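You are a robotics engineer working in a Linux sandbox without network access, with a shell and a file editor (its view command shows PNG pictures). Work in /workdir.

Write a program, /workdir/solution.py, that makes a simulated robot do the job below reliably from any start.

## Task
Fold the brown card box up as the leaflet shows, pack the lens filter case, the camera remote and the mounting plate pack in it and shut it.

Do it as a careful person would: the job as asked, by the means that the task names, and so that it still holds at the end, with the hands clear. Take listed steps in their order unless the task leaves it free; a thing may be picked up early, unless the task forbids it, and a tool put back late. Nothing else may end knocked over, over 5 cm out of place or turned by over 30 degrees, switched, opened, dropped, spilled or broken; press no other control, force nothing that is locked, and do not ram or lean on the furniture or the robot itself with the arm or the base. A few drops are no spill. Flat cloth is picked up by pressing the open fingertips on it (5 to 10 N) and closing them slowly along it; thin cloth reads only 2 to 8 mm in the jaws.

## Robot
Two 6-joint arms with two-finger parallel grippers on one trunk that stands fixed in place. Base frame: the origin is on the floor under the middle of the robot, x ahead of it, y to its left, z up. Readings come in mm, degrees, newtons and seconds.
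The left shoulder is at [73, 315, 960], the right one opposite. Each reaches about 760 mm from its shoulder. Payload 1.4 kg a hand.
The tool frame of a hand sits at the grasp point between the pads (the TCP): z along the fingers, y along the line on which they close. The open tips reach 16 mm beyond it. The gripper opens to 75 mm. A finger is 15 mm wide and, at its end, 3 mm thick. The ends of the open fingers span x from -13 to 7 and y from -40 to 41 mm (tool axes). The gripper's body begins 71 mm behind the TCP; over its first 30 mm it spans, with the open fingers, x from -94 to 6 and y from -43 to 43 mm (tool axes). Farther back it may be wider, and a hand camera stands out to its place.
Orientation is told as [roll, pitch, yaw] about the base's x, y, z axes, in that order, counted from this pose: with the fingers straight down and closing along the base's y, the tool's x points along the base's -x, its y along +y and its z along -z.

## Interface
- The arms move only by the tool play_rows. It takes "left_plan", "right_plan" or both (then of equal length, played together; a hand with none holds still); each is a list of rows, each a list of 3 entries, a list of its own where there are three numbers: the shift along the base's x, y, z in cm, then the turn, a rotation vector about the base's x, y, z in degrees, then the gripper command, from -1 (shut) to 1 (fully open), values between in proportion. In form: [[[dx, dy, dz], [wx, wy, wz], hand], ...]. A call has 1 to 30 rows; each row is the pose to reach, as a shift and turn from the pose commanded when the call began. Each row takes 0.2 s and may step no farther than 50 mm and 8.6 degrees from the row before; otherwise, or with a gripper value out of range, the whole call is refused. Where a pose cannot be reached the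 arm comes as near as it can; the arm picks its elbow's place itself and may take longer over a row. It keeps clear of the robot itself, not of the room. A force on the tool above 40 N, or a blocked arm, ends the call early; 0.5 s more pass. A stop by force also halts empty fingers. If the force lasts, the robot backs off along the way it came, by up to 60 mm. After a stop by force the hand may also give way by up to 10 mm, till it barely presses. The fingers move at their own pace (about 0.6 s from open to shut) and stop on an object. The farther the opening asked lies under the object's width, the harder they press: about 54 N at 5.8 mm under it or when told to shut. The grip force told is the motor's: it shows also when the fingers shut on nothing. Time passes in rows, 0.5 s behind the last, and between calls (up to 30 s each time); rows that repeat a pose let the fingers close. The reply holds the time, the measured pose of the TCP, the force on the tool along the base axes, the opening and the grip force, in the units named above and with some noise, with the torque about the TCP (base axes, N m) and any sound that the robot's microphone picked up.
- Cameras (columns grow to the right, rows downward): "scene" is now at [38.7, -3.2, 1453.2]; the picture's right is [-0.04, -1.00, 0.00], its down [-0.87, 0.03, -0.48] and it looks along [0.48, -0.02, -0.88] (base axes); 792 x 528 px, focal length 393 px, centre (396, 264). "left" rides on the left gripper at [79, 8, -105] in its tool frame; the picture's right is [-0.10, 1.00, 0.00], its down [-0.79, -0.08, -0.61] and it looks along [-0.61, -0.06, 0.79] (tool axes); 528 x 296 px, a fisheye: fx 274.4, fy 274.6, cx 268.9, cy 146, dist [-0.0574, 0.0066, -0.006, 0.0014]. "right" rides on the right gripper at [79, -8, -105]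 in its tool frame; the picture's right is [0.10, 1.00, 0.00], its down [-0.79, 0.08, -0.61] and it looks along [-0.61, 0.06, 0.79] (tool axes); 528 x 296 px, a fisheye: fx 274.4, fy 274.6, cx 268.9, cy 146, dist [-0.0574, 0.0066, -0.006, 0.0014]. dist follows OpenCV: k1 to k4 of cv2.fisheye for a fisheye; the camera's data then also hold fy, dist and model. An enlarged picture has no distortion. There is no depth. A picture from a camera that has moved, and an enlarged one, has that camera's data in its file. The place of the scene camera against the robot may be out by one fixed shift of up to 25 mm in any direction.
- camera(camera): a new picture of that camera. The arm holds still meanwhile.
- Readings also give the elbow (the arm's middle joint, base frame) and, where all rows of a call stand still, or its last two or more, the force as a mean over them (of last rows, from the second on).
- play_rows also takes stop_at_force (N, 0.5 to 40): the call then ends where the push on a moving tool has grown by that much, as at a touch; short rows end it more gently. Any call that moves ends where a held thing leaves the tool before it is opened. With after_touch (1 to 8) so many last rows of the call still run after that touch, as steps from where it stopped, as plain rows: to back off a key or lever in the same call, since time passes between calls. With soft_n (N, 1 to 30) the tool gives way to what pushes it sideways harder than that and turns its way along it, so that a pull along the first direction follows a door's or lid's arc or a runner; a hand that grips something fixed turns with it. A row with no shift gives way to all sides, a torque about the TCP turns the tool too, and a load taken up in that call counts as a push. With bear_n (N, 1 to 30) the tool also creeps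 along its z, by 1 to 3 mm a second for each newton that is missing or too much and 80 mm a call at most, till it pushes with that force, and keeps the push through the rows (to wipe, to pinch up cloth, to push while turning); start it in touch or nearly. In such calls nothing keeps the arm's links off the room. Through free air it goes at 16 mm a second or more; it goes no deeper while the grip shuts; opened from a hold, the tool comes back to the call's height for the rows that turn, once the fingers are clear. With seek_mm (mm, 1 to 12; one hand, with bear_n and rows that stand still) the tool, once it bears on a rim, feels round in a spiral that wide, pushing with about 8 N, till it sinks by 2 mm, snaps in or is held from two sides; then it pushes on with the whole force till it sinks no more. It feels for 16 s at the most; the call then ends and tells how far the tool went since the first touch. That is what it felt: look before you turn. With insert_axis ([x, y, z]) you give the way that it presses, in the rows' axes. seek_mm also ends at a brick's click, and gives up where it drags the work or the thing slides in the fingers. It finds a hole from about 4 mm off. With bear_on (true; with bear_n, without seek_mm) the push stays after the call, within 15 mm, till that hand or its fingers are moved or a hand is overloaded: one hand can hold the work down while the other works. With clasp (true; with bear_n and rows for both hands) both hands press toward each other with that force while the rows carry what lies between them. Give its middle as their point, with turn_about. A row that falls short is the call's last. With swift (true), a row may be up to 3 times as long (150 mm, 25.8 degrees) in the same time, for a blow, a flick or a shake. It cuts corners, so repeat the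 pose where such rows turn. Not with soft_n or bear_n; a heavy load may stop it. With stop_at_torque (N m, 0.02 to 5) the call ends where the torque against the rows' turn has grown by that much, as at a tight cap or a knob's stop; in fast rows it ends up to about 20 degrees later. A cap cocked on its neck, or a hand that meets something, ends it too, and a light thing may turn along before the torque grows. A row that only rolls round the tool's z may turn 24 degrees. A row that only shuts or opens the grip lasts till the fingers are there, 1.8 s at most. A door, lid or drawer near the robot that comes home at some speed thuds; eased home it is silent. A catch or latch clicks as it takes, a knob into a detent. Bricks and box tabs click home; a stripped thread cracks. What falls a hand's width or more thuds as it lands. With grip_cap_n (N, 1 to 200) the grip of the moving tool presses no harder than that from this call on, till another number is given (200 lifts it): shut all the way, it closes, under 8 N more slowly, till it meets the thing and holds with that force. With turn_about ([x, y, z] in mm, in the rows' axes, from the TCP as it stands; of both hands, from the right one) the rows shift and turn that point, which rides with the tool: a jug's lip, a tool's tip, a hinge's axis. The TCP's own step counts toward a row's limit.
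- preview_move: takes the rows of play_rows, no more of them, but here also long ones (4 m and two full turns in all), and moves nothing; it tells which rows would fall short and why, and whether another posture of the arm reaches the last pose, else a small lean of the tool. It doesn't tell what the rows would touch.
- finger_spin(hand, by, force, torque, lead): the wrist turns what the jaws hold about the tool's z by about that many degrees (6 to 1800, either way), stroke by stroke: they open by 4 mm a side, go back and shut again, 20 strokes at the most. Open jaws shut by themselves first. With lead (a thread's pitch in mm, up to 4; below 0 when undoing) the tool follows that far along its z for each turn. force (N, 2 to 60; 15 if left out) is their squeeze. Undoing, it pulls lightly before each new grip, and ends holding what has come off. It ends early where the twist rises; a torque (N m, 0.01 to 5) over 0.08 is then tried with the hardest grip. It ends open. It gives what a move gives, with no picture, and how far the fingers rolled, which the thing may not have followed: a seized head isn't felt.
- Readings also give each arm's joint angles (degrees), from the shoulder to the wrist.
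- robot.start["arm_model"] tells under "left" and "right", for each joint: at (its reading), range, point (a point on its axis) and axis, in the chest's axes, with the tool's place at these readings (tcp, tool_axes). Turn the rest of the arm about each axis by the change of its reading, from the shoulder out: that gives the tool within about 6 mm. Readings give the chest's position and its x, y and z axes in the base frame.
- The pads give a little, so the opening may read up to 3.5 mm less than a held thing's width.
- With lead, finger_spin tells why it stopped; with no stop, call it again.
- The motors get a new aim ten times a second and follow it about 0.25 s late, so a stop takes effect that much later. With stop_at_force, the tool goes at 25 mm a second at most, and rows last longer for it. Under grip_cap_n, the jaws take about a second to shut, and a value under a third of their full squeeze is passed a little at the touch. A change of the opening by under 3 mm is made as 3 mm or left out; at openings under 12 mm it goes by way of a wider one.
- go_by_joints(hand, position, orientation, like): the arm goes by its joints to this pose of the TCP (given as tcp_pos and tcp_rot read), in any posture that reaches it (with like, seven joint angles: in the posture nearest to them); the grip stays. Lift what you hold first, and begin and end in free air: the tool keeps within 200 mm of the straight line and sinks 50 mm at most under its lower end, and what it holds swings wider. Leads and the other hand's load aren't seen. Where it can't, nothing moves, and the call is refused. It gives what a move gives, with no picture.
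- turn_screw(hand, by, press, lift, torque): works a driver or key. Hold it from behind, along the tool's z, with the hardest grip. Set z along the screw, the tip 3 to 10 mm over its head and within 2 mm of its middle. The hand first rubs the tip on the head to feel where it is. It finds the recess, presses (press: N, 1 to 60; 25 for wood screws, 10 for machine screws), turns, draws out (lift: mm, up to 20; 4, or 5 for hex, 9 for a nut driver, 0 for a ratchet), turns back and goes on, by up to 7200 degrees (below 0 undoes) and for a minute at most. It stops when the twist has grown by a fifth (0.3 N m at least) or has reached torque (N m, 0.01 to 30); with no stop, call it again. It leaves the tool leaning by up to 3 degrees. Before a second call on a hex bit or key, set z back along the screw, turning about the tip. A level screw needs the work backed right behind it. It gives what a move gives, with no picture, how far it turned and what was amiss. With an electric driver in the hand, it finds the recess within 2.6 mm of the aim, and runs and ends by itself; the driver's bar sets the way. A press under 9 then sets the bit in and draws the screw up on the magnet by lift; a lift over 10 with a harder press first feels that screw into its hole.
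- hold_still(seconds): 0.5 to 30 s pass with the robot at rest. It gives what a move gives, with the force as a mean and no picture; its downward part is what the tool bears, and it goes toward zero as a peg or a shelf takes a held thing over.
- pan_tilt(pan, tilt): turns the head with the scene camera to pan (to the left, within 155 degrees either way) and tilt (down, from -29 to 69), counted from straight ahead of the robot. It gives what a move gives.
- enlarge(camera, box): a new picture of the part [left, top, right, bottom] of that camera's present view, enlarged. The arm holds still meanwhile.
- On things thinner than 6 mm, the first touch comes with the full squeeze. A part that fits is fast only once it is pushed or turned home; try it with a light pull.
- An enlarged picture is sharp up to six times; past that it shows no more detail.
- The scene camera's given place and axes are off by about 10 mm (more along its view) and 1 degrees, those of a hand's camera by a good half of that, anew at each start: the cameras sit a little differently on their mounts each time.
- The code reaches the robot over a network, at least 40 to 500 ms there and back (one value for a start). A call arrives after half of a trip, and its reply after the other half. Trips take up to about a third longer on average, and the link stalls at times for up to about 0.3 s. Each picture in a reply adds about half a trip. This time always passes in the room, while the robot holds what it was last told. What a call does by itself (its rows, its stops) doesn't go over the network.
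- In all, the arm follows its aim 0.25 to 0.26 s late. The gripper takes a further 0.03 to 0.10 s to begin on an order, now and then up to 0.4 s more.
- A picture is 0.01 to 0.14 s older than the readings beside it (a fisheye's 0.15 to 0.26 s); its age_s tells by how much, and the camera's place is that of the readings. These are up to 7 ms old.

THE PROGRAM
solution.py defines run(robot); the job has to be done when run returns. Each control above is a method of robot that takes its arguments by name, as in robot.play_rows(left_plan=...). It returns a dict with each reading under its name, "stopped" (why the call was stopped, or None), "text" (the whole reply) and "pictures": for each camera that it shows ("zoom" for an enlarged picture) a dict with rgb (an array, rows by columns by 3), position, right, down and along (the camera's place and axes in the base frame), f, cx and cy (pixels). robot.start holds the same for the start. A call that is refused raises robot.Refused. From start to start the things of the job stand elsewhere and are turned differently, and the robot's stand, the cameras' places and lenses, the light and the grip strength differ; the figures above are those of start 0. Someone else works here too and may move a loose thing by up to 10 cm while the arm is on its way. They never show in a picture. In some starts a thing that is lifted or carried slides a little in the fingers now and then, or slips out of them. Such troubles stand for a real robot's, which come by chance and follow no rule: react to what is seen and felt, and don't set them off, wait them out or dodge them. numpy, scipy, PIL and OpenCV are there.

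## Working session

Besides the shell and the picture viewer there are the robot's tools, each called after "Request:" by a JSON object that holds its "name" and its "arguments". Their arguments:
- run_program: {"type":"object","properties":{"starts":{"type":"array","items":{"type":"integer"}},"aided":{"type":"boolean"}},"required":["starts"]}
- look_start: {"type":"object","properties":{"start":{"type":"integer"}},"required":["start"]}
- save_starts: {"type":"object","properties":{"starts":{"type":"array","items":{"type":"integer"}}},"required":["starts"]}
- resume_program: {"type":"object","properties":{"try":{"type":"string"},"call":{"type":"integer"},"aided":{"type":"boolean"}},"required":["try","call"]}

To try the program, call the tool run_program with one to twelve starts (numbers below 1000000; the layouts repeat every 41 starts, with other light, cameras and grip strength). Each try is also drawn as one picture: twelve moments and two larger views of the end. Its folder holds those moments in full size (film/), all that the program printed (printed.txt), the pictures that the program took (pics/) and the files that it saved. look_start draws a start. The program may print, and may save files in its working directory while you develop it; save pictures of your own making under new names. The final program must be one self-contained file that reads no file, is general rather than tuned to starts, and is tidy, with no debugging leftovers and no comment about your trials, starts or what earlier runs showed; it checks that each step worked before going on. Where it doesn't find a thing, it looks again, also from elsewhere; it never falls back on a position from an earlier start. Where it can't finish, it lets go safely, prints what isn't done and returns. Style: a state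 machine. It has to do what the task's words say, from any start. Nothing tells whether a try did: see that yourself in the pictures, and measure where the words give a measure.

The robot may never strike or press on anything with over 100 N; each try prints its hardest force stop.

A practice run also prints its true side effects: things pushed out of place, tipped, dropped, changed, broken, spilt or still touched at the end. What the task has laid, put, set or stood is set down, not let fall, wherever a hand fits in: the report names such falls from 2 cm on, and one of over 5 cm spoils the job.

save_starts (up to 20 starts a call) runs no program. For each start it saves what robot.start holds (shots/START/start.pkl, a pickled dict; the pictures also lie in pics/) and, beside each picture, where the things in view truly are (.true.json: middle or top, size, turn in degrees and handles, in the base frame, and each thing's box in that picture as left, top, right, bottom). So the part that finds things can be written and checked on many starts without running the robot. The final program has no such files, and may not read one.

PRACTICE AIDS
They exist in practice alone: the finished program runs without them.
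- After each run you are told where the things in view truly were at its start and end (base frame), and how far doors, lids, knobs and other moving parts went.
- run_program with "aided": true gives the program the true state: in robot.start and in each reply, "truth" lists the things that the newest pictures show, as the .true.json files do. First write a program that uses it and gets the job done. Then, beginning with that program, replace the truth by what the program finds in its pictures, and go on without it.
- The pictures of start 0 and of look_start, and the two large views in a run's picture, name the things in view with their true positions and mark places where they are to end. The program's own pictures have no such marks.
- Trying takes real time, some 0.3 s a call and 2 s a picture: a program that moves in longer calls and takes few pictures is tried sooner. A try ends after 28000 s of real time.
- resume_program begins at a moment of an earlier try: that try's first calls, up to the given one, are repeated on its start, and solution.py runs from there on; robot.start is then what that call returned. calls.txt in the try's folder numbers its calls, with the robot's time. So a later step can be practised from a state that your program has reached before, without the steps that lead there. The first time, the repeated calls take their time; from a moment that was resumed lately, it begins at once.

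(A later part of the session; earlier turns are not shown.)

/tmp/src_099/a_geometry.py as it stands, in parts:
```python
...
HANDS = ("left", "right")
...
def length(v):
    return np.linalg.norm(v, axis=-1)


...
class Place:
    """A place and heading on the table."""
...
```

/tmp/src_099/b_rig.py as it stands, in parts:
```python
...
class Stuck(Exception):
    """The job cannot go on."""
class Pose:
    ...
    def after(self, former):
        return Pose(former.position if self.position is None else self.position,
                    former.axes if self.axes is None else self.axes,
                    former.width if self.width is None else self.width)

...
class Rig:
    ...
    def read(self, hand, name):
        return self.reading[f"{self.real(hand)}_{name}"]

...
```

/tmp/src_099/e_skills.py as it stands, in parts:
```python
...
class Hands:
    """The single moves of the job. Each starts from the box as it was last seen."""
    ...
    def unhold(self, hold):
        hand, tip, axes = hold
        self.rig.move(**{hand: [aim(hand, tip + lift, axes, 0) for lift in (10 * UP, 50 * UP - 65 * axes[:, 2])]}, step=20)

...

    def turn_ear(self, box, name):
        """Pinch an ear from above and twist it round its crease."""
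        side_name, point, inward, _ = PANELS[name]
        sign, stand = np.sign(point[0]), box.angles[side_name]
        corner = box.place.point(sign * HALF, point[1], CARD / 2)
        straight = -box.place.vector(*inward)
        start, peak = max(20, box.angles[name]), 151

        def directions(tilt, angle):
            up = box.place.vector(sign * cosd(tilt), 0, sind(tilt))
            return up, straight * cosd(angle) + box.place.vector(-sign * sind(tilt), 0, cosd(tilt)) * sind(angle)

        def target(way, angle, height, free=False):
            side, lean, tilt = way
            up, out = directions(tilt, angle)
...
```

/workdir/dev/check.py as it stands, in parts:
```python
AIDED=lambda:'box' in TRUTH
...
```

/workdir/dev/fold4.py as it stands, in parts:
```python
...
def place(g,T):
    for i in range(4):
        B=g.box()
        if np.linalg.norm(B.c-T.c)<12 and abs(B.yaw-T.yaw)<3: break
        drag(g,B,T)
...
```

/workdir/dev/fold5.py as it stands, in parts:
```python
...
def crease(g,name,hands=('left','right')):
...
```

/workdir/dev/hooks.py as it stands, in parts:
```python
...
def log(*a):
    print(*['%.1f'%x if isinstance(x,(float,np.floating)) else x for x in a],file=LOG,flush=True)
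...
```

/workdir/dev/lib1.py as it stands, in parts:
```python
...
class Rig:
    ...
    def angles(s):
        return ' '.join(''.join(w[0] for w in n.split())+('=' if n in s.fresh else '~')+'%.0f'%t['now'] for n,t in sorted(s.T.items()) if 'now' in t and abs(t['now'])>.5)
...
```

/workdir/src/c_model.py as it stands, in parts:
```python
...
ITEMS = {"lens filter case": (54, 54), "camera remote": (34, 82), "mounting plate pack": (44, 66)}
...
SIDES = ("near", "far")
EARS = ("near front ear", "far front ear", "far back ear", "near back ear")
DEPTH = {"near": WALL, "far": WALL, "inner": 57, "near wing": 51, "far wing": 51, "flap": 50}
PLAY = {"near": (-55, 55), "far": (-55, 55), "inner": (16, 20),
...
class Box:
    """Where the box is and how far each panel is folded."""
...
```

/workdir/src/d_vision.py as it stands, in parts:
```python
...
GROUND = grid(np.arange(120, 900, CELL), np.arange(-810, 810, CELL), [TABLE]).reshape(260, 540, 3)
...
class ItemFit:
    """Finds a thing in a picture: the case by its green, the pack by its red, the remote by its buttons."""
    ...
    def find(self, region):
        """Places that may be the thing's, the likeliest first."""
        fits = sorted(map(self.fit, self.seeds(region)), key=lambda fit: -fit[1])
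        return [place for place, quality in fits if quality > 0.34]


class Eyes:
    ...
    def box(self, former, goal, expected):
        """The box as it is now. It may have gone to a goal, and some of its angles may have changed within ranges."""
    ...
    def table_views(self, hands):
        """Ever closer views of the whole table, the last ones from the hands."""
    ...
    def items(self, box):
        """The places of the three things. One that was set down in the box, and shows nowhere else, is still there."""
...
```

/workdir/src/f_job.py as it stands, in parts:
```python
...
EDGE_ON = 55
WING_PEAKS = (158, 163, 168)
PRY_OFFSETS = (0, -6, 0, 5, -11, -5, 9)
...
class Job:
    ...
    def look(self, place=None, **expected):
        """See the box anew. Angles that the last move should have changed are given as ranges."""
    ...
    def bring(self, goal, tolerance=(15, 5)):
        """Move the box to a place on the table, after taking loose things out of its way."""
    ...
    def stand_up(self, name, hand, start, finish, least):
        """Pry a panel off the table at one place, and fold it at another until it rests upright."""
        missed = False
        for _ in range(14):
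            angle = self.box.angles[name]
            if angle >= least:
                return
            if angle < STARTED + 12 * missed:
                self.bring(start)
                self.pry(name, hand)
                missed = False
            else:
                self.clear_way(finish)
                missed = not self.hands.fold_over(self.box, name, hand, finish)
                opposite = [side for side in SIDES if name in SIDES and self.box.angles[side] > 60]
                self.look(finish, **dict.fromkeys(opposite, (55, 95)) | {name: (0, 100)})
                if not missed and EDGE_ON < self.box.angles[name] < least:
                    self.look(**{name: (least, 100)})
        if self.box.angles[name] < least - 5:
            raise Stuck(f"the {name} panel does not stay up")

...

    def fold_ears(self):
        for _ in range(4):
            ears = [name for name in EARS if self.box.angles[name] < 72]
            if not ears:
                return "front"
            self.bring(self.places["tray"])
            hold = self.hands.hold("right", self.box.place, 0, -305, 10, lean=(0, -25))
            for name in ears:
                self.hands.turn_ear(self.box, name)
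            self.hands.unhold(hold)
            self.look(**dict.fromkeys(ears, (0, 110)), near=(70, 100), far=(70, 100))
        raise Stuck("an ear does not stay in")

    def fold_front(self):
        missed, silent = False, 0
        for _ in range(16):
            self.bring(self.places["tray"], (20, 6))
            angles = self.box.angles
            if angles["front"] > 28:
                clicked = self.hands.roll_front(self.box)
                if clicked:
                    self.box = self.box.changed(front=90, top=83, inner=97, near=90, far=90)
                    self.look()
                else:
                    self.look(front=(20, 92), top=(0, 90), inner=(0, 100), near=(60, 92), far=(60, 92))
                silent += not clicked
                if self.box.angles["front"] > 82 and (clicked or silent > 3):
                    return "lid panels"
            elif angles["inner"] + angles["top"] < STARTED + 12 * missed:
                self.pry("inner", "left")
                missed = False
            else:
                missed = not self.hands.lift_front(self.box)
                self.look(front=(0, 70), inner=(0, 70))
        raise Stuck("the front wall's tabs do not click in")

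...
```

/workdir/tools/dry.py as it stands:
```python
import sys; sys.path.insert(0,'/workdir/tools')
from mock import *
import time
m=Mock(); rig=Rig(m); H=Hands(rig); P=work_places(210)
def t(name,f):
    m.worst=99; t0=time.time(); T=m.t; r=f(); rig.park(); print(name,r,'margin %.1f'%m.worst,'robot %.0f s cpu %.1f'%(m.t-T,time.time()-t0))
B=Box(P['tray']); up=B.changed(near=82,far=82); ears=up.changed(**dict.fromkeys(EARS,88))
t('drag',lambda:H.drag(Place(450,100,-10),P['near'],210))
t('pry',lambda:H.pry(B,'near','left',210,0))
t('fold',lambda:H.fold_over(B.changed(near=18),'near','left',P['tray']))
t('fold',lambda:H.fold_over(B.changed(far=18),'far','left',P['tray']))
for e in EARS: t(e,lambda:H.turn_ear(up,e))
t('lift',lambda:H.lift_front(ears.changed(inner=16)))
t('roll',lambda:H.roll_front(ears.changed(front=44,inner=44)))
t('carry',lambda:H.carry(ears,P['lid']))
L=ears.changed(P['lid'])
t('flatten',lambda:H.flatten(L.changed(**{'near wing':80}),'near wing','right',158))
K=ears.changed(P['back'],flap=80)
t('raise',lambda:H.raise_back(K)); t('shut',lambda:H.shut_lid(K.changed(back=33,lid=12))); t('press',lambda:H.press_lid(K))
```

```bash
cd /workdir && python3 - <<'E'
def sub(f,a,b):
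    s=open(f).read(); assert s.count(a)==1,(f,a,s.count(a)); open(f,'w').write(s.replace(a,b))
V='src/d_vision.py'; J='src/f_job.py'; M='src/c_model.py'; K='src/e_skills.py'
sub(K,'''    def turn_ear(self, box, name):
        """Pinch an ear from above and twist it round its crease."""''','''    def turn_ear(self, box, name, peak):
        """Pinch an ear from above and twist it round its crease, as far as a peak from which it springs back."""''')
sub(K,"start, peak = max(20, box.angles[name]), 151","start = max(20, box.angles[name])")
s=open(J).read(); a=s.index('    def fold_ears(self):'); b=s.index('    def fold_front(self):')
s=s[:a]+'''    def fold_ears(self):
        """A back ear that rests short of a right angle would lie over the back wall and wedge it."""
        for more in (0, 4, 7, 7):
            ears = [name for name, (least, _) in EAR_ANGLES.items() if self.box.angles[name] < least]
            if not ears:
                break
            self.bring(self.places["tray"])
            hold = self.hands.hold("right", self.box.place, 0, -305, 10, lean=(0, -25))
            for name in ears:
                self.hands.turn_ear(self.box, name, EAR_ANGLES[name][1] + more)
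            self.hands.unhold(hold)
            self.look(**dict.fromkeys(ears, (0, 110)), near=(70, 100), far=(70, 100))
        if min(map(self.box.angles.get, EAR_ANGLES)) < 72:
            raise Stuck("an ear does not stay in")
        return "front"

'''+s[b:]
open(J,'w').write(s)
sub(J,'''WING_PEAKS =''','''EAR_ANGLES = {"near front ear": (72, 151), "far front ear": (72, 151),
              "far back ear": (86, 154), "near back ear": (86, 158)}
WING_PEAKS =''')
sub(J,'for _ in range(14):','for _ in range(20):')
sub(M,'''EARS = ("near front ear", "far front ear", "far back ear", "near back ear")
''','')
E
grep -n "EARS" src/* dev/*.py tools/*.py | head; cat > /tmp/m.py <<'E'
exec(open('/workdir/tools/d.py').read())
import inspect
class Stop(Exception): pass
class R:
    def travel(s,*a): raise Stop
def easiest(o,c):
    i=int(np.argmin(c)); f=sys._getframe(1).f_locals; print(o[i],round(f['margins'][i],1),end=' | '); return o[i],c[i]
for x,yaw in ((375,13),(395,14),(395,6),(420,10)):
  for name in ('far back ear','near back ear'):
    print(x,yaw,name,end=' ')
    for peak in (151,158,165):
        try: Hands(R()).turn_ear(Box(Place(x,140,yaw),dict(near=83,far=83)),name,peak)
        except Stop: pass
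    print()
E
python3 /tmp/m.py
```

```text
tools/dry.py:7:B=Box(P['tray']); up=B.changed(near=82,far=82); ears=up.changed(**dict.fromkeys(EARS,88))
tools/dry.py:12:for e in EARS: t(e,lambda:H.turn_ear(up,e))
375 13 far back ear (1, 0, 85) 5.6 | (1, 0, 85) 5.6 | (1, 0, 85) 5.6 | 
375 13 near back ear (-1, 0, 99) 13.7 | (-1, -10, 92) 7.4 | (-1, -10, 99) 1.8 | 
395 14 far back ear (1, 0, 92) 7.2 | (1, 0, 92) 7.2 | (1, 0, 92) 7.2 | 
395 14 near back ear (-1, 0, 99) 14.3 | (-1, 0, 99) 6.8 | (-1, 0, 99) -0.9 | 
395 6 far back ear (1, 0, 92) 13.3 | (1, 0, 92) 13.3 | (1, 0, 92) 13.3 | 
395 6 near back ear (-1, 0, 85) 16.8 | (-1, -10, 85) 14.9 | (-1, -10, 92) 9.5 | 
420 10 far back ear (1, 0, 99) 10.0 | (1, 0, 99) 10.0 | (1, 0, 99) 10.0 | 
420 10 near back ear (-1, 0, 85) 14.6 | (-1, 0, 99) 12.8 | (-1, -10, 85) 4.3 | 
```

```bash
cd /workdir && sed -i 's/fromkeys(EARS,88)/fromkeys(EAR_ANGLES,88)/; s/for e in EARS: t(e,lambda:H.turn_ear(up,e))/for e in EAR_ANGLES: t(e,lambda:H.turn_ear(up,e,EAR_ANGLES[e][1]))/' tools/dry.py && python3 tools/dry.py 2>&1 | tail -30 | cut -c1-160; cat dev/check.py | head -120; tools/mk dev/check.py
```

```text
Traceback (most recent call last):
  File "/workdir/tools/dry.py", line 7, in <module>
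    B=Box(P['tray']); up=B.changed(near=82,far=82); ears=up.changed(**dict.fromkeys(EAR_ANGLES,88))
                                                                                    ^^^^^^^^^^
NameError: name 'EAR_ANGLES' is not defined


AIDED=lambda:'box' in TRUTH
def keep(tag,**info):
    DATA.append(dict(tag=tag,n=NCALL[0],sign=RIG[0].sign,truth=dict(TRUTH),fresh=set(FRESH),**info)); pickle.dump(DATA,open('data.pkl','wb'))
def pk(b): return (b.place.x,b.place.y,b.place.yaw,dict(b.angles))
def after(cls,name):
    def deco(fn):
        f=getattr(cls,name)
        def g(self,*a,**k):
            r=f(self,*a,**k); fn(self,r,*a,**k); return r
        setattr(cls,name,g)
    return deco
OFF=[None]; LASTQ=[0]; LASTV=[None]
def mine(P):
    T,M=OFF[0]; p=M.world(T.local(P.origin)); return Place(p[0],p[1],P.yaw+M.yaw-T.yaw)
@after(Eyes,'enlarged')
def _(s,v,*a): LASTV[0]=NCALL[0]
@after(BoxFit,'quality')
def _(s,q,b):
    LASTQ[0]=q
    if q<=.5: log('  lowq %.2f'%q,show(b))
@after(Eyes,'survey')
def _(s,b):
    log('survey',NCALL[0],show(b),'edge',s.table_edge,'sign',s.rig.sign,'colours',np.round(s.colours,2).tolist())
    for h,c in s.cameras.items(): log('  ',h,int(np.any(c.weights,axis=(1,2)).sum()),len(c.views),c.errors)
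    if AIDED(): OFF[0]=(true_box(s.rig).place,b.place); log('   true',show(true_box(s.rig)))
    keep('survey',box=pk(b),head=(s.head.position,s.head.axes,s.head.focal,s.head.centre),colours=s.colours,background=s.background.astype(np.float16),edge=s.table_edge,errors={h:c.errors for h,c in s.cameras.items()},told={h:[(p.position,p.axes) for p in c.poses] for h,c in s.cameras.items()})
    cv2.imwrite('room.png',np.uint8(np.clip(s.room*3,0,255))[::-1,::-1])
@after(Eyes,'box')
def _(s,b,former,goal,expected):
    err=''
    if AIDED():
        GOT.clear(); T=true_box(s.rig,b); T.place=mine(T.place); e=T.place.local(b.place.origin)[:2]; ey=wrap(b.place.yaw-T.place.yaw)
        err=' '.join('%s:%.0f'%(k,T.angles[n]) for n,k in SHORT.items() if abs(b.angles[n]-T.angles[n])>(2.4 if 'wing' in n else 3.4) and n not in('top',) and not(n=='inner' and b.angles['front']>80))
        if length(e)>2.5 or abs(ey)>1: err+=' POS %s %.1f'%(e,ey)
        if TRUTH['box']['tilt']: err+=' tilt %s'%TRUTH['box']['tilt']
    log('   ',NCALL[0],show(b,former),*(['q%.2f'%LASTQ[0]] if LASTQ[0]<.65 else []),*(['| true',err] if err else []))
    keep('box',prior=pk(former),goal=goal and (goal.x,goal.y,goal.yaw),expected=expected,now=pk(b),true=pk(T) if AIDED() else None)
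WAS={}
def cmp_item(s,n,P,tag):
    t=''
    if AIDED() and OFF[0] and n in TRUTH:
        T,z,tilt=true_items(s.rig)[n]; T=mine(T); d=length(T.origin-P.origin) if P else 0
        if P and (d>4 or abs(wrap(T.yaw-P.yaw,90))>5) or not P or z>5 or tilt: t='| true (%.0f,%.0f,%.0f) z%d tilt%d'%(T.x,T.y,T.yaw,z,tilt)
    if t or not P or n not in WAS or length(WAS[n].origin-P.origin)>5: log('   ',NCALL[0],tag,n.split()[-1],'(%.0f,%.0f,%.0f)'%(P.x,P.y,P.yaw) if P else None,t)
    if P: WAS[n]=P
@after(Eyes,'items')
def _(s,r,box):
    for n,P in r.items(): cmp_item(s,n,P,'items')
@after(Eyes,'item')
def _(s,r,n,near,box,hand=None):
    if hand or not r: cmp_item(s,n,r,'hover' if hand else 'zoom')
    if hand: keep('hover',name=n,near=(near.x,near.y,near.yaw),hand=hand,told=(s.rig.told(hand).position,s.rig.told(hand).axes))
_run=run
def run(robot):
    note(robot.start)
    try: _run(robot)
    except Exception:
        import traceback; log(traceback.format_exc()); raise
    log('end',NCALL[0],'clock',RIG[0].reading['clock'],*([show(true_box(RIG[0]))]+['%s %s z%d t%d'%(n.split()[-1],true_box(RIG[0]).place.local(P.origin)[:2],z,t) for n,(P,z,t) in true_items(RIG[0]).items()] if AIDED() else []))
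TR=open('trace.txt','w'); SNAP=[None]; SCN=[]
def zoom_at(rig,P,w):
    if not SCN: SCN.append(_call(rig,'camera',camera='scene')['pictures']['scene']); NCALL[0]+=1
    p=SCN[0]; d=P*(1,rig.sign,1)-p['position']; z=d@p['along']; u,v=p['cx']+p['f']*d@p['right']/z,p['cy']+p['f']*d@p['down']/z; h=w/2*p['f']/z
    try: rig.call('enlarge',camera='scene',box=[int(u-h),int(v-h*2/3),int(u+h),int(v+h*2/3)])
    except Exception: pass
_go=Plane.go
def traced_go(self,*poses,**k):
    r=_go(self,*poses,**k); w=self.width(); f=sys._getframe(1); F=self.rig.force(self.hand)
    print(NCALL[0],f.f_code.co_name,f.f_lineno,self.hand[0],'out',self.where(-w/2),'in',self.where(w/2),'w %.1f roll %.1f pc %.0f sq %.0f'%(w,self.roll(),self.pressure_centre(),self.rig.squeeze(self.hand)),'F',vec(F@self.inward,F@self.along,F[2]),'' if r else 'STOP',file=TR,flush=True)
    if SNAP[0] and f.f_code.co_name in SNAP[0]: zoom_at(self.rig,self.point(-25,10),200)
    return r
Plane.go=traced_go
_pry=Job.pry
def pry_watched(self,name,hand):
    SNAP[0]=('pry',) if 1<=self.misses[name]<=2 else None
    _pry(self,name,hand); SNAP[0]=None
Job.pry=pry_watched
```

```bash
cd /workdir && head -6 tools/dry.py | cut -c1-200; head -5 tools/mock.py | cut -c1-200; cat > dev/x2.py <<'E'
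@after(Eyes,'survey')
def _(s,b):
    if not AIDED() or round(b.place.x)%3: return
    out=[]
    for v in s.table_views(HANDS):
        if v.fisheye is None: continue
        for n in ITEMS:
            for P in ItemFit(v,n,b).find(np.uint8((GROUND[..., 0] > s.table_edge) & (abs(GROUND[..., 1]) < 680))):
                out.append('%s:%.0f'%(n.split()[-1],length(P.origin-s.last_seen[n].origin)))
    log('handsearch',*out)
E
```

```text
import sys; sys.path.insert(0,'/workdir/tools')
from mock import *
import time
m=Mock(); rig=Rig(m); H=Hands(rig); P=work_places(210)
def t(name,f):
    m.worst=99; t0=time.time(); T=m.t; r=f(); rig.park(); print(name,r,'margin %.1f'%m.worst,'robot %.0f s cpu %.1f'%(m.t-T,time.time()-t0))
"""dry run of all skills on an ideal robot: finds Python errors and poses out of reach"""
import sys,os; sys.path.insert(0,'/workdir'); os.chdir('/tmp')
import solution as S; from solution import *
class Mock:
    class Refused(Exception): pass
```

```bash
cd /workdir && tools/mk dev/check.py dev/x2.py; python3 tools/dry.py 2>&1 | tail -30 | cut -c1-160
```

```text
drag None margin 7.8 robot 18 s cpu 0.1
pry None margin 7.8 robot 11 s cpu 0.1
fold True margin 7.8 robot 22 s cpu 0.1
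fold True margin 7.8 robot 22 s cpu 0.1
near front ear None margin 7.8 robot 21 s cpu 0.1
far front ear None margin 7.8 robot 21 s cpu 0.1
far back ear None margin 7.8 robot 21 s cpu 0.1
near back ear None margin 7.8 robot 21 s cpu 0.1
lift True margin 7.8 robot 30 s cpu 0.1
roll True margin 7.8 robot 36 s cpu 0.1
carry None margin 7.8 robot 9 s cpu 0.1
flatten None margin 7.8 robot 18 s cpu 0.1
raise None margin 7.8 robot 41 s cpu 0.1
shut None margin 7.8 robot 44 s cpu 0.1
press None margin 7.8 robot 13 s cpu 0.0
```

Request:
{"name": "run_program", "arguments": {"starts": [21,33,36,41,44,45,46,49,51,52,54,55], "aided": true}}

```text
start 21: the program ran to its end; ended at 956 s after 630 calls; force stops 0; side effects: none; picture: runs/100_start21/film.png
truly, at the start (base frame, mm): brown card box middle [463.0, 163.0, 741.0], turned 172.0 degrees; lens filter case middle [521.0, 452.0, 748.0], turned 44.0 degrees; brown card box inside top [463.0, 161.0, 743.0], turned 172.0 degrees; camera remote middle [387.0, 540.0, 748.0], turned -56.0 degrees; mounting plate pack middle [563.0, -345.0, 748.0], turned 167.0 degrees; brown card box right lid wing middle [319.0, -60.0, 741.0], turned to 0.0 degrees (shut 90.0, open 0.0); brown card box right back ear middle [326.0, 64.0, 741.0], turned to 0.0 degrees (shut 90.0, open 0.0); brown card box lid middle [429.0, -72.0, 741.0], turned to 0.0 degrees (shut 90.0, open 0.0); brown card box back wall middle [446.0, 43.0, 741.0], turned to -0.0 degrees (shut 90.0, open 0.0); brown card box right front ear middle [360.0, 296.0, 741.0], turned to -0.0 degrees (shut 90.0, open 0.0); brown card box right side middle [343.0, 180.0, 741.0], turned to -0.0 degrees (shut 90.0, open 0.0); brown card box lid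 flap middle [413.0, -182.0, 741.0], turned to 0.0 degrees (shut 90.0, open 0.0); brown card box front wall middle [481.0, 283.0, 741.0], turned to -0.0 degrees (shut 90.0, open 0.0); brown card box wall top middle [485.0, 315.0, 741.0], turned to -0.0 degrees (shut 90.0, open 0.0); brown card box inner wall middle [490.0, 347.0, 741.0], turned to -0.0 degrees (shut 90.0, open 0.0); brown card box left lid wing middle [537.0, -92.0, 741.0], turned to 0.0 degrees (shut 90.0, open 0.0)
truly, at the end (base frame, mm): brown card box middle [428.0, 132.0, 741.0], turned 180.0 degrees; lens filter case middle [469.0, 111.0, 751.0], turned 0.0 degrees; brown card box wall top middle [428.0, 221.0, 801.0], turned to 84.2 degrees (shut 90.0, open 0.0); brown card box front wall middle [428.0, 224.0, 771.0], turned to 89.6 degrees (shut 90.0, open 0.0); brown card box inner wall middle [428.0, 217.0, 772.0], turned to 95.1 degrees (shut 90.0, open 0.0); brown card box lid flap middle [428.0, 213.0, 776.0], turned to 88.0 degrees (shut 90.0, open 0.0); brown card box right side middle [336.0, 133.0, 771.0], turned to 89.5 degrees (shut 90.0, open 0.0); brown card box right lid wing middle [341.0, 129.0, 778.0], turned to 92.2 degrees (shut 90.0, open 0.0); brown card box lid middle [428.0, 125.0, 801.0], turned to 91.8 degrees (shut 90.0, open 0.0)
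truly, parts that move: brown card box right lid wing turns from 90 (shut) to 0 (open) degrees: 0 at the start, 0 to 156.2 on the way, 92.2 at the end; brown card box right back ear turns from 90 (shut) to 0 (open) degrees: 0 at the start, -5.2 to 156.2 on the way, 89.5 at the end; brown card box lid turns from 90 (shut) to 0 (open) degrees: 0 at the start, -1.3 to 92.2 on the way, 91.8 at the end; brown card box back wall turns from 90 (shut) to 0 (open) degrees: -0 at the start, -1.3 to 90.4 on the way, 87.8 at the end; brown card box right front ear turns from 90 (shut) to 0 (open) degrees: -0 at the start, -5.1 to 149.8 on the way, 89.6 at the end; brown card box right side turns from 90 (shut) to 0 (open) degrees: -0 at the start, -0 to 138.1 on the way, 89.5 at the end; brown card box lid flap turns from 90 (shut) to 0 (open) degrees: 0 at the start, 0 to 136.5 on the way, 88 at the end; brown card box front wall turns from 90 (shut) to 0 (open) degrees: -0 at the start, -0.3 to 90.6 on the way, 89.6 at the end
The box is folded, packed and shut.

start 33: the program ran to its end; ended at 935 s after 653 calls; force stops 0; side effects: none; picture: runs/100_start33/film.png
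truly, at the start (base frame, mm): brown card box middle [468.0, 83.0, 741.0], turned 170.0 degrees; lens filter case middle [601.0, 336.0, 748.0], turned 28.0 degrees; brown card box inside top [467.0, 81.0, 743.0], turned 170.0 degrees; camera remote middle [481.0, 444.0, 748.0], turned -89.0 degrees; mounting plate pack middle [413.0, -353.0, 748.0], turned -65.0 degrees; brown card box right front ear middle [369.0, 220.0, 741.0], turned to -0.0 degrees (shut 90.0, open 0.0); brown card box right side middle [348.0, 104.0, 741.0], turned to -0.0 degrees (shut 90.0, open 0.0); brown card box right back ear middle [328.0, -12.0, 741.0], turned to 0.0 degrees (shut 90.0, open 0.0); brown card box right lid wing middle [317.0, -135.0, 741.0], turned to 0.0 degrees (shut 90.0, open 0.0); brown card box front wall middle [489.0, 202.0, 741.0], turned to -0.0 degrees (shut 90.0, open 0.0); brown card box wall top middle [494.0, 235.0, 741.0], turned to -0.0 degrees (shut 90.0, open 0.0); brown card box inner wall middle [500.0, 267.0, 741.0], turned to -0.0 degrees (shut 90.0, open 0.0); brown card box back wall middle [446.0, -36.0, 741.0], turned to -0.0 degrees (shut 90.0, open 0.0); brown card box lid middle [426.0, -151.0, 741.0], turned to -0.0 degrees (shut 90.0, open 0.0); brown card box left front ear middle [607.0, 178.0, 741.0], turned to -0.0 degrees (shut 90.0, open 0.0); brown card box lid flap middle [407.0, -260.0, 741.0], turned to 0.0 degrees (shut 90.0, open 0.0)
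truly, at the end (base frame, mm): brown card box middle [428.0, 142.0, 741.0], turned 180.0 degrees; lens filter case middle [469.0, 121.0, 751.0], turned -1.0 degrees; camera remote middle [398.0, 177.0, 751.0], turned -89.0 degrees; brown card box wall top middle [428.0, 231.0, 801.0], turned to 84.7 degrees (shut 90.0, open 0.0); brown card box front wall middle [428.0, 234.0, 771.0], turned to 89.5 degrees (shut 90.0, open 0.0); brown card box inner wall middle [428.0, 227.0, 772.0], turned to 94.6 degrees (shut 90.0, open 0.0); brown card box lid flap middle [428.0, 222.0, 777.0], turned to 88.2 degrees (shut 90.0, open 0.0); brown card box right side middle [336.0, 142.0, 771.0], turned to 89.5 degrees (shut 90.0, open 0.0); brown card box right lid wing middle [341.0, 139.0, 778.0], turned to 91.7 degrees (shut 90.0, open 0.0); brown card box lid middle [428.0, 135.0, 801.0], turned to 91.6 degrees (shut 90.0, open 0.0)
truly, parts that move: brown card box right front ear turns from 90 (shut) to 0 (open) degrees: -0 at the start, -2.5 to 150.7 on the way, 89.6 at the end; brown card box right side turns from 90 (shut) to 0 (open) degrees: -0 at the start, -0 to 136.4 on the way, 89.5 at the end; brown card box right back ear turns from 90 (shut) to 0 (open) degrees: 0 at the start, -2.6 to 156.2 on the way, 89.5 at the end; brown card box right lid wing turns from 90 (shut) to 0 (open) degrees: 0 at the start, 0 to 155.5 on the way, 91.7 at the end; brown card box front wall turns from 90 (shut) to 0 (open) degrees: -0 at the start, -0.2 to 90.9 on the way, 89.5 at the end; brown card box wall top turns from 90 (shut) to 0 (open) degrees: -0 at the start, -0.2 to 88.3 on the way, 84.7 at the end; brown card box inner wall turns from 90 (shut) to 0 (open) degrees: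 -0 at the start, -0.4 to 120.7 on the way, 94.6 at the end; brown card box back wall turns from 90 (shut) to 0 (open) degrees: -0 at the start, -1.1 to 90.4 on the way, 87.8 at the end
The box is folded, packed and shut.

start 36: the program ran to its end; ended at 1005 s after 785 calls; force stops 1, the hardest at 40 N; side effects: none; picture: runs/100_start36/film.png
truly, at the start (base frame, mm): brown card box middle [486.0, 35.0, 741.0], turned -176.0 degrees; lens filter case middle [496.0, 339.0, 748.0], turned 142.0 degrees; brown card box inside top [486.0, 33.0, 743.0], turned -176.0 degrees; camera remote middle [614.0, 335.0, 748.0], turned 13.0 degrees; mounting plate pack middle [561.0, -392.0, 748.0], turned 38.0 degrees; brown card box right back ear middle [373.0, -90.0, 741.0], turned to 0.0 degrees (shut 90.0, open 0.0); brown card box right side middle [365.0, 27.0, 741.0], turned to -0.0 degrees (shut 90.0, open 0.0); brown card box right lid wing middle [392.0, -213.0, 741.0], turned to 0.0 degrees (shut 90.0, open 0.0); brown card box back wall middle [494.0, -86.0, 741.0], turned to -0.0 degrees (shut 90.0, open 0.0); brown card box right front ear middle [358.0, 145.0, 741.0], turned to -0.0 degrees (shut 90.0, open 0.0); brown card box lid middle [502.0, -202.0, 741.0], turned to 0.0 degrees (shut 90.0, open 0.0); brown card box front wall middle [479.0, 156.0, 741.0], turned to -0.0 degrees (shut 90.0, open 0.0); brown card box lid flap middle [509.0, -313.0, 741.0], turned to 0.0 degrees (shut 90.0, open 0.0); brown card box wall top middle [476.0, 189.0, 741.0], turned to -0.0 degrees (shut 90.0, open 0.0); brown card box inner wall middle [474.0, 221.0, 741.0], turned to -0.0 degrees (shut 90.0, open 0.0); brown card box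 left back ear middle [615.0, -75.0, 741.0], turned to 0.0 degrees (shut 90.0, open 0.0)
truly, at the end (base frame, mm): brown card box middle [427.0, 137.0, 741.0], turned 179.0 degrees; lens filter case middle [465.0, 114.0, 751.0], turned 177.0 degrees; brown card box wall top middle [428.0, 225.0, 801.0], turned to 84.1 degrees (shut 90.0, open 0.0); brown card box front wall middle [429.0, 228.0, 771.0], turned to 89.6 degrees (shut 90.0, open 0.0); brown card box inner wall middle [428.0, 221.0, 772.0], turned to 95.2 degrees (shut 90.0, open 0.0); brown card box lid flap middle [428.0, 217.0, 777.0], turned to 88.0 degrees (shut 90.0, open 0.0); brown card box right side middle [336.0, 138.0, 771.0], turned to 89.5 degrees (shut 90.0, open 0.0); brown card box right lid wing middle [341.0, 134.0, 778.0], turned to 92.1 degrees (shut 90.0, open 0.0); brown card box lid middle [427.0, 129.0, 801.0], turned to 91.8 degrees (shut 90.0, open 0.0)
truly, parts that move: brown card box right back ear turns from 90 (shut) to 0 (open) degrees: 0 at the start, -3.7 to 156.2 on the way, 89.5 at the end; brown card box right side turns from 90 (shut) to 0 (open) degrees: -0 at the start, -0 to 137.1 on the way, 89.5 at the end; brown card box right lid wing turns from 90 (shut) to 0 (open) degrees: 0 at the start, 0 to 156.3 on the way, 92.1 at the end; brown card box back wall turns from 90 (shut) to 0 (open) degrees: -0 at the start, -1 to 90.4 on the way, 87.8 at the end; brown card box right front ear turns from 90 (shut) to 0 (open) degrees: -0 at the start, -3.6 to 150.5 on the way, 89.6 at the end; brown card box lid turns from 90 (shut) to 0 (open) degrees: 0 at the start, -1.2 to 92.1 on the way, 91.8 at the end; brown card box front wall turns from 90 (shut) to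 0 (open) degrees: -0 at the start, -0.3 to 90.8 on the way, 89.6 at the end; brown card box lid flap turns from 90 (shut) to 0 (open) degrees: 0 at the start, 0 to 137.2 on the way, 88 at the end
The box is folded, packed and shut.

start 41: the program ran to its end; ended at 1132 s after 653 calls; force stops 0; side effects: none; picture: runs/100_start41/film.png
truly, at the start (base frame, mm): brown card box middle [519.0, 156.0, 741.0], turned -172.0 degrees; lens filter case middle [445.0, 439.0, 748.0], turned -167.0 degrees; brown card box inside top [519.0, 154.0, 743.0], turned -172.0 degrees; camera remote middle [647.0, 449.0, 748.0], turned 176.0 degrees; mounting plate pack middle [424.0, -384.0, 748.0], turned 142.0 degrees; brown card box right back ear middle [416.0, 22.0, 741.0], turned to 0.0 degrees (shut 90.0, open 0.0); brown card box right lid wing middle [444.0, -98.0, 741.0], turned to 0.0 degrees (shut 90.0, open 0.0); brown card box right front ear middle [382.0, 255.0, 741.0], turned to -0.0 degrees (shut 90.0, open 0.0); brown card box right side middle [399.0, 139.0, 741.0], turned to -0.0 degrees (shut 90.0, open 0.0); brown card box wall top middle [497.0, 309.0, 741.0], turned to -0.0 degrees (shut 90.0, open 0.0); brown card box inner wall middle [492.0, 341.0, 741.0], turned to -0.0 degrees (shut 90.0, open 0.0); brown card box back wall middle [536.0, 36.0, 741.0], turned to -0.0 degrees (shut 90.0, open 0.0); brown card box front wall middle [501.0, 276.0, 741.0], turned to -0.0 degrees (shut 90.0, open 0.0); brown card box lid middle [552.0, -79.0, 741.0], turned to 0.0 degrees (shut 90.0, open 0.0); brown card box lid flap middle [568.0, -189.0, 741.0], turned to 0.0 degrees (shut 90.0, open 0.0); brown card box left front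 ear middle [622.0, 290.0, 741.0], turned to -0.0 degrees (shut 90.0, open 0.0)
truly, at the end (base frame, mm): brown card box middle [428.0, 132.0, 741.0], turned 179.0 degrees; camera remote middle [399.0, 167.0, 751.0], turned 89.0 degrees; brown card box wall top middle [429.0, 221.0, 801.0], turned to 84.9 degrees (shut 90.0, open 0.0); brown card box front wall middle [429.0, 224.0, 771.0], turned to 89.5 degrees (shut 90.0, open 0.0); brown card box lid flap middle [429.0, 213.0, 777.0], turned to 88.3 degrees (shut 90.0, open 0.0); brown card box inner wall middle [429.0, 217.0, 772.0], turned to 94.4 degrees (shut 90.0, open 0.0); brown card box right lid wing middle [342.0, 130.0, 778.0], turned to 91.9 degrees (shut 90.0, open 0.0); brown card box right side middle [336.0, 133.0, 771.0], turned to 89.5 degrees (shut 90.0, open 0.0); brown card box lid middle [428.0, 125.0, 801.0], turned to 91.5 degrees (shut 90.0, open 0.0)
truly, parts that move: brown card box right back ear turns from 90 (shut) to 0 (open) degrees: 0 at the start, -5.6 to 156.1 on the way, 89.8 at the end; brown card box right lid wing turns from 90 (shut) to 0 (open) degrees: 0 at the start, 0 to 155.4 on the way, 91.9 at the end; brown card box right front ear turns from 90 (shut) to 0 (open) degrees: -0 at the start, -5.5 to 150.3 on the way, 89.6 at the end; brown card box right side turns from 90 (shut) to 0 (open) degrees: -0 at the start, -0 to 138.4 on the way, 89.5 at the end; brown card box wall top turns from 90 (shut) to 0 (open) degrees: -0 at the start, -0 to 88.9 on the way, 84.9 at the end; brown card box inner wall turns from 90 (shut) to 0 (open) degrees: -0 at the start, -0.3 to 121.4 on the way, 94.4 at the end; brown card box back wall turns from 90 (shut) to 0 (open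) degrees: -0 at the start, -0.6 to 90.4 on the way, 87.8 at the end; brown card box front wall turns from 90 (shut) to 0 (open) degrees: -0 at the start, -0.2 to 91 on the way, 89.5 at the end
The box is folded, packed and shut.

start 44: the program ran to its end; ended at 1171 s after 765 calls; force stops 0; side effects: none; picture: runs/100_start44/film.png
truly, at the start (base frame, mm): brown card box middle [505.0, -41.0, 741.0], turned 163.0 degrees; lens filter case middle [337.0, 188.0, 748.0], turned 79.0 degrees; brown card box inside top [504.0, -43.0, 743.0], turned 163.0 degrees; camera remote middle [696.0, 305.0, 748.0], turned -19.0 degrees; mounting plate pack middle [542.0, -445.0, 748.0], turned 100.0 degrees; brown card box right back ear middle [355.0, -119.0, 741.0], turned to 0.0 degrees (shut 90.0, open 0.0); brown card box right front ear middle [423.0, 106.0, 741.0], turned to -0.0 degrees (shut 90.0, open 0.0); brown card box right lid wing middle [330.0, -241.0, 741.0], turned to 0.0 degrees (shut 90.0, open 0.0); brown card box right side middle [389.0, -6.0, 741.0], turned to -0.0 degrees (shut 90.0, open 0.0); brown card box back wall middle [470.0, -157.0, 741.0], turned to -0.0 degrees (shut 90.0, open 0.0); brown card box lid middle [437.0, -268.0, 741.0], turned to 0.0 degrees (shut 90.0, open 0.0); brown card box front wall middle [540.0, 75.0, 741.0], turned to -0.0 degrees (shut 90.0, open 0.0); brown card box wall top middle [549.0, 107.0, 741.0], turned to -0.0 degrees (shut 90.0, open 0.0); brown card box inner wall middle [558.0, 138.0, 741.0], turned to -0.0 degrees (shut 90.0, open 0.0); brown card box lid flap middle [405.0, -375.0, 741.0], turned to 0.0 degrees (shut 90.0, open 0.0); brown card box left lid wing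 middle [541.0, -304.0, 741.0], turned to 0.0 degrees (shut 90.0, open 0.0)
truly, at the end (base frame, mm): brown card box middle [416.0, 161.0, 741.0], turned -179.0 degrees; lens filter case middle [456.0, 142.0, 751.0], turned -2.0 degrees; camera remote middle [389.0, 193.0, 751.0], turned -88.0 degrees; brown card box wall top middle [415.0, 250.0, 801.0], turned to 84.1 degrees (shut 90.0, open 0.0); brown card box front wall middle [415.0, 253.0, 771.0], turned to 89.6 degrees (shut 90.0, open 0.0); brown card box inner wall middle [415.0, 246.0, 772.0], turned to 95.1 degrees (shut 90.0, open 0.0); brown card box lid flap middle [415.0, 241.0, 776.0], turned to 87.8 degrees (shut 90.0, open 0.0); brown card box right side middle [324.0, 160.0, 771.0], turned to 89.5 degrees (shut 90.0, open 0.0); brown card box right lid wing middle [330.0, 157.0, 778.0], turned to 91.6 degrees (shut 90.0, open 0.0); brown card box lid middle [416.0, 154.0, 801.0], turned to 92.0 degrees (shut 90.0, open 0.0)
truly, parts that move: brown card box right back ear turns from 90 (shut) to 0 (open) degrees: 0 at the start, -6.7 to 155.6 on the way, 89.5 at the end; brown card box right front ear turns from 90 (shut) to 0 (open) degrees: -0 at the start, -6.6 to 150.1 on the way, 89.6 at the end; brown card box right lid wing turns from 90 (shut) to 0 (open) degrees: 0 at the start, 0 to 155.3 on the way, 91.6 at the end; brown card box right side turns from 90 (shut) to 0 (open) degrees: -0 at the start, -0 to 139.1 on the way, 89.5 at the end; brown card box back wall turns from 90 (shut) to 0 (open) degrees: -0 at the start, -0.7 to 90.4 on the way, 87.9 at the end; brown card box lid turns from 90 (shut) to 0 (open) degrees: 0 at the start, -1.2 to 92.6 on the way, 92 at the end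; brown card box front wall turns from 90 (shut) to 0 (open) degrees: -0 at the start, -0.2 to 90.6 on the way, 89.6 at the end; brown card box wall top turns from 90 (shut) to 0 (open) degrees: -0 at the start, -0.2 to 87.8 on the way, 84.1 at the end
The box is folded, packed and shut.

start 45: the program ran to its end; ended at 1040 s after 701 calls; force stops 0; side effects: none; picture: runs/100_start45/film.png
truly, at the start (base frame, mm): brown card box middle [389.0, 118.0, 741.0], turned 175.0 degrees; lens filter case middle [432.0, 462.0, 748.0], turned -75.0 degrees; brown card box inside top [389.0, 116.0, 743.0], turned 175.0 degrees; camera remote middle [267.0, 435.0, 748.0], turned 30.0 degrees; mounting plate pack middle [581.0, -362.0, 748.0], turned -85.0 degrees; brown card box right back ear middle [259.0, 11.0, 741.0], turned to 0.0 degrees (shut 90.0, open 0.0); brown card box right front ear middle [279.0, 245.0, 741.0], turned to -0.0 degrees (shut 90.0, open 0.0); brown card box back wall middle [379.0, -3.0, 741.0], turned to -0.0 degrees (shut 90.0, open 0.0); brown card box right side middle [269.0, 128.0, 741.0], turned to -0.0 degrees (shut 90.0, open 0.0); brown card box right lid wing middle [259.0, -113.0, 741.0], turned to 0.0 degrees (shut 90.0, open 0.0); brown card box wall top middle [403.0, 271.0, 741.0], turned to -0.0 degrees (shut 90.0, open 0.0); brown card box inner wall middle [406.0, 303.0, 741.0], turned to -0.0 degrees (shut 90.0, open 0.0); brown card box front wall middle [400.0, 238.0, 741.0], turned to -0.0 degrees (shut 90.0, open 0.0); brown card box lid middle [369.0, -119.0, 741.0], turned to 0.0 degrees (shut 90.0, open 0.0); brown card box left back ear middle [500.0, -10.0, 741.0], turned to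 0.0 degrees (shut 90.0, open 0.0); brown card box left lid wing middle [478.0, -132.0, 741.0], turned to 0.0 degrees (shut 90.0, open 0.0)
truly, at the end (base frame, mm): brown card box middle [431.0, 133.0, 741.0], turned 177.0 degrees; camera remote middle [408.0, 166.0, 751.0], turned 88.0 degrees; brown card box wall top middle [436.0, 221.0, 801.0], turned to 83.9 degrees (shut 90.0, open 0.0); brown card box front wall middle [436.0, 224.0, 771.0], turned to 89.6 degrees (shut 90.0, open 0.0); brown card box inner wall middle [435.0, 217.0, 772.0], turned to 95.4 degrees (shut 90.0, open 0.0); brown card box lid flap middle [435.0, 213.0, 775.0], turned to 87.6 degrees (shut 90.0, open 0.0); brown card box right side middle [340.0, 137.0, 771.0], turned to 89.5 degrees (shut 90.0, open 0.0); brown card box right lid wing middle [345.0, 133.0, 777.0], turned to 91.5 degrees (shut 90.0, open 0.0); brown card box lid middle [431.0, 126.0, 800.0], turned to 92.3 degrees (shut 90.0, open 0.0)
truly, parts that move: brown card box right back ear turns from 90 (shut) to 0 (open) degrees: 0 at the start, -5.2 to 156.6 on the way, 90.2 at the end; brown card box right front ear turns from 90 (shut) to 0 (open) degrees: -0 at the start, -5 to 150.3 on the way, 89.6 at the end; brown card box back wall turns from 90 (shut) to 0 (open) degrees: -0 at the start, -1.5 to 90.4 on the way, 87.9 at the end; brown card box right side turns from 90 (shut) to 0 (open) degrees: -0 at the start, -0 to 138.1 on the way, 89.5 at the end; brown card box right lid wing turns from 90 (shut) to 0 (open) degrees: 0 at the start, 0 to 155.4 on the way, 91.5 at the end; brown card box wall top turns from 90 (shut) to 0 (open) degrees: -0 at the start, -0.4 to 87.6 on the way, 83.9 at the end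; brown card box inner wall turns from 90 (shut) to 0 (open) degrees: -0 at the start, -0.4 to 120.4 on the way, 95.4 at the end; brown card box front wall turns from 90 (shut) to 0 (open) degrees: -0 at the start, -0.2 to 90.5 on the way, 89.6 at the end
The box is folded, packed and shut.

start 46: the program ran to its end; ended at 927 s after 701 calls; force stops 1, the hardest at 40 N; side effects: none; picture: runs/100_start46/film.png
truly, at the start (base frame, mm): brown card box middle [410.0, 126.0, 741.0], turned 149.0 degrees; lens filter case middle [436.0, 457.0, 748.0], turned -75.0 degrees; brown card box inside top [409.0, 124.0, 743.0], turned 149.0 degrees; camera remote middle [343.0, 431.0, 748.0], turned -5.0 degrees; mounting plate pack middle [397.0, -493.0, 748.0], turned 132.0 degrees; brown card box right front ear middle [366.0, 289.0, 741.0], turned to -0.0 degrees (shut 90.0, open 0.0); brown card box lid middle [289.0, -78.0, 741.0], turned to 0.0 degrees (shut 90.0, open 0.0); brown card box right lid wing middle [193.0, -26.0, 741.0], turned to 0.0 degrees (shut 90.0, open 0.0); brown card box back wall middle [348.0, 21.0, 741.0], turned to -0.0 degrees (shut 90.0, open 0.0); brown card box lid flap middle [233.0, -174.0, 741.0], turned to 0.0 degrees (shut 90.0, open 0.0); brown card box right back ear middle [246.0, 86.0, 741.0], turned to 0.0 degrees (shut 90.0, open 0.0); brown card box inner wall middle [505.0, 287.0, 741.0], turned to -0.0 degrees (shut 90.0, open 0.0); brown card box wall top middle [488.0, 259.0, 741.0], turned to -0.0 degrees (shut 90.0, open 0.0); brown card box left lid wing middle [382.0, -138.0, 741.0], turned to 0.0 degrees (shut 90.0, open 0.0); brown card box front wall middle [472.0, 230.0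, 741.0], turned to -0.0 degrees (shut 90.0, open 0.0); brown card box right side middle [306.0, 188.0, 741.0], turned to 0.0 degrees (shut 90.0, open 0.0)
truly, at the end (base frame, mm): brown card box middle [436.0, 130.0, 741.0], turned 178.0 degrees; camera remote middle [410.0, 166.0, 751.0], turned -93.0 degrees; brown card box wall top middle [440.0, 219.0, 801.0], turned to 84.1 degrees (shut 90.0, open 0.0); brown card box front wall middle [440.0, 222.0, 771.0], turned to 89.6 degrees (shut 90.0, open 0.0); brown card box inner wall middle [440.0, 215.0, 772.0], turned to 95.2 degrees (shut 90.0, open 0.0); brown card box lid flap middle [440.0, 210.0, 776.0], turned to 88.0 degrees (shut 90.0, open 0.0); brown card box right side middle [345.0, 134.0, 771.0], turned to 89.5 degrees (shut 90.0, open 0.0); brown card box right lid wing middle [350.0, 131.0, 778.0], turned to 92.3 degrees (shut 90.0, open 0.0); brown card box lid middle [436.0, 123.0, 801.0], turned to 91.9 degrees (shut 90.0, open 0.0)
truly, parts that move: brown card box right front ear turns from 90 (shut) to 0 (open) degrees: -0 at the start, -10 to 150.5 on the way, 89.6 at the end; brown card box lid turns from 90 (shut) to 0 (open) degrees: 0 at the start, -1.3 to 92.1 on the way, 91.9 at the end; brown card box right lid wing turns from 90 (shut) to 0 (open) degrees: 0 at the start, 0 to 156.6 on the way, 92.3 at the end; brown card box back wall turns from 90 (shut) to 0 (open) degrees: -0 at the start, -0.9 to 90.4 on the way, 87.9 at the end; brown card box lid flap turns from 90 (shut) to 0 (open) degrees: 0 at the start, 0 to 137.5 on the way, 88 at the end; brown card box right back ear turns from 90 (shut) to 0 (open) degrees: 0 at the start, -10.2 to 158.7 on the way, 90.2 at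 the end; brown card box inner wall turns from 90 (shut) to 0 (open) degrees: -0 at the start, -0.3 to 121.3 on the way, 95.2 at the end; brown card box wall top turns from 90 (shut) to 0 (open) degrees: -0 at the start, -1.2 to 87.6 on the way, 84.1 at the end
The box is folded, packed and shut.

start 49: the program ran to its end; ended at 1043 s after 737 calls; force stops 1, the hardest at 40 N; side effects: none; picture: runs/100_start49/film.png
truly, at the start (base frame, mm): brown card box middle [361.0, -64.0, 741.0], turned 15.0 degrees; lens filter case middle [334.0, 415.0, 748.0], turned -42.0 degrees; brown card box inside top [361.0, -63.0, 743.0], turned 15.0 degrees; camera remote middle [454.0, 312.0, 748.0], turned 98.0 degrees; mounting plate pack middle [373.0, -547.0, 748.0], turned -151.0 degrees; brown card box right lid wing middle [406.0, 197.0, 741.0], turned to 0.0 degrees (shut 90.0, open 0.0); brown card box lid middle [301.0, 165.0, 741.0], turned to 0.0 degrees (shut 90.0, open 0.0); brown card box back wall middle [330.0, 53.0, 741.0], turned to -0.0 degrees (shut 90.0, open 0.0); brown card box lid flap middle [272.0, 273.0, 741.0], turned to 0.0 degrees (shut 90.0, open 0.0); brown card box right back ear middle [448.0, 80.0, 741.0], turned to 0.0 degrees (shut 90.0, open 0.0); brown card box left lid wing middle [193.0, 141.0, 741.0], turned to 0.0 degrees (shut 90.0, open 0.0); brown card box left back ear middle [214.0, 18.0, 741.0], turned to 0.0 degrees (shut 90.0, open 0.0); brown card box right side middle [478.0, -33.0, 741.0], turned to -0.0 degrees (shut 90.0, open 0.0); brown card box left front ear middle [274.0, -209.0, 741.0], turned to -0.0 degrees (shut 90.0, open 0.0); brown card box inner wall middle [409.0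, -245.0, 741.0], turned to -0.0 degrees (shut 90.0, open 0.0); brown card box left side middle [244.0, -95.0, 741.0], turned to 0.0 degrees (shut 90.0, open 0.0)
truly, at the end (base frame, mm): brown card box middle [425.0, -139.0, 741.0], turned -1.0 degrees; lens filter case middle [464.0, -115.0, 751.0], turned -91.0 degrees; brown card box wall top middle [424.0, -227.0, 801.0], turned to 83.4 degrees (shut 90.0, open 0.0); brown card box front wall middle [424.0, -231.0, 771.0], turned to 89.6 degrees (shut 90.0, open 0.0); brown card box inner wall middle [424.0, -224.0, 772.0], turned to 95.9 degrees (shut 90.0, open 0.0); brown card box lid flap middle [424.0, -219.0, 777.0], turned to 88.2 degrees (shut 90.0, open 0.0); brown card box left side middle [334.0, -138.0, 771.0], turned to 89.5 degrees (shut 90.0, open 0.0); brown card box left lid wing middle [339.0, -135.0, 778.0], turned to 92.5 degrees (shut 90.0, open 0.0); brown card box lid middle [425.0, -132.0, 801.0], turned to 91.6 degrees (shut 90.0, open 0.0)
truly, parts that move: brown card box right lid wing turns from 90 (shut) to 0 (open) degrees: 0 at the start, 0 to 154.1 on the way, 91.2 at the end; brown card box lid turns from 90 (shut) to 0 (open) degrees: 0 at the start, -2 to 92 on the way, 91.6 at the end; brown card box back wall turns from 90 (shut) to 0 (open) degrees: -0 at the start, -0.9 to 90.4 on the way, 87.9 at the end; brown card box lid flap turns from 90 (shut) to 0 (open) degrees: 0 at the start, 0 to 138 on the way, 88.2 at the end; brown card box right back ear turns from 90 (shut) to 0 (open) degrees: 0 at the start, -19.5 to 151.1 on the way, 89.5 at the end; brown card box left lid wing turns from 90 (shut) to 0 (open) degrees: 0 at the start, 0 to 156.8 on the way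, 92.5 at the end; brown card box left back ear turns from 90 (shut) to 0 (open) degrees: 0 at the start, -6.1 to 157.8 on the way, 90.3 at the end; brown card box right side turns from 90 (shut) to 0 (open) degrees: -0 at the start, -0 to 144.8 on the way, 89.5 at the end
The box is folded, packed and shut.

start 51: the program ran to its end; ended at 1176 s after 738 calls; force stops 0; side effects: none; picture: runs/100_start51/film.png
truly, at the start (base frame, mm): brown card box middle [500.0, 165.0, 741.0], turned 149.0 degrees; lens filter case middle [383.0, 430.0, 748.0], turned 66.0 degrees; brown card box inside top [500.0, 163.0, 743.0], turned 149.0 degrees; camera remote middle [727.0, 372.0, 748.0], turned -159.0 degrees; mounting plate pack middle [471.0, -377.0, 748.0], turned -74.0 degrees; brown card box right side middle [396.0, 226.0, 741.0], turned to 0.0 degrees (shut 90.0, open 0.0); brown card box right lid wing middle [283.0, 13.0, 741.0], turned to 0.0 degrees (shut 90.0, open 0.0); brown card box right front ear middle [456.0, 327.0, 741.0], turned to -0.0 degrees (shut 90.0, open 0.0); brown card box lid middle [379.0, -40.0, 741.0], turned to 0.0 degrees (shut 90.0, open 0.0); brown card box lid flap middle [323.0, -135.0, 741.0], turned to 0.0 degrees (shut 90.0, open 0.0); brown card box right back ear middle [336.0, 125.0, 741.0], turned to 0.0 degrees (shut 90.0, open 0.0); brown card box back wall middle [439.0, 60.0, 741.0], turned to -0.0 degrees (shut 90.0, open 0.0); brown card box left lid wing middle [472.0, -99.0, 741.0], turned to 0.0 degrees (shut 90.0, open 0.0); brown card box front wall middle [562.0, 269.0, 741.0], turned to -0.0 degrees (shut 90.0, open 0.0); brown card box wall top middle [579.0, 297.0, 741.0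], turned to -0.0 degrees (shut 90.0, open 0.0); brown card box inner wall middle [596.0, 325.0, 741.0], turned to -0.0 degrees (shut 90.0, open 0.0)
truly, at the end (base frame, mm): brown card box middle [442.0, 137.0, 741.0], turned 180.0 degrees; camera remote middle [415.0, 170.0, 751.0], turned -89.0 degrees; brown card box wall top middle [442.0, 225.0, 801.0], turned to 80.2 degrees (shut 90.0, open 0.0); brown card box front wall middle [443.0, 228.0, 771.0], turned to 89.6 degrees (shut 90.0, open 0.0); brown card box inner wall middle [442.0, 221.0, 773.0], turned to 99.0 degrees (shut 90.0, open 0.0); brown card box lid flap middle [442.0, 217.0, 777.0], turned to 88.1 degrees (shut 90.0, open 0.0); brown card box right side middle [350.0, 137.0, 771.0], turned to 89.5 degrees (shut 90.0, open 0.0); brown card box right lid wing middle [356.0, 134.0, 778.0], turned to 92.8 degrees (shut 90.0, open 0.0); brown card box lid middle [442.0, 129.0, 801.0], turned to 91.7 degrees (shut 90.0, open 0.0)
truly, parts that move: brown card box right side turns from 90 (shut) to 0 (open) degrees: 0 at the start, 0 to 137.9 on the way, 89.5 at the end; brown card box right lid wing turns from 90 (shut) to 0 (open) degrees: 0 at the start, 0 to 157.2 on the way, 92.8 at the end; brown card box right front ear turns from 90 (shut) to 0 (open) degrees: -0 at the start, -4.7 to 150.4 on the way, 89.6 at the end; brown card box lid turns from 90 (shut) to 0 (open) degrees: 0 at the start, -1.2 to 92.1 on the way, 91.7 at the end; brown card box lid flap turns from 90 (shut) to 0 (open) degrees: 0 at the start, 0 to 136.5 on the way, 88.1 at the end; brown card box right back ear turns from 90 (shut) to 0 (open) degrees: 0 at the start, -4.9 to 155.2 on the way, 89.8 at the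 end; brown card box back wall turns from 90 (shut) to 0 (open) degrees: -0 at the start, -0.7 to 90.4 on the way, 87.9 at the end; brown card box left lid wing turns from 90 (shut) to 0 (open) degrees: 0 at the start, 0 to 159.2 on the way, 95 at the end
The box is folded, packed and shut.

start 52: the program ran to its end; ended at 916 s after 648 calls; force stops 1, the hardest at 40 N; side effects: none; picture: runs/100_start52/film.png
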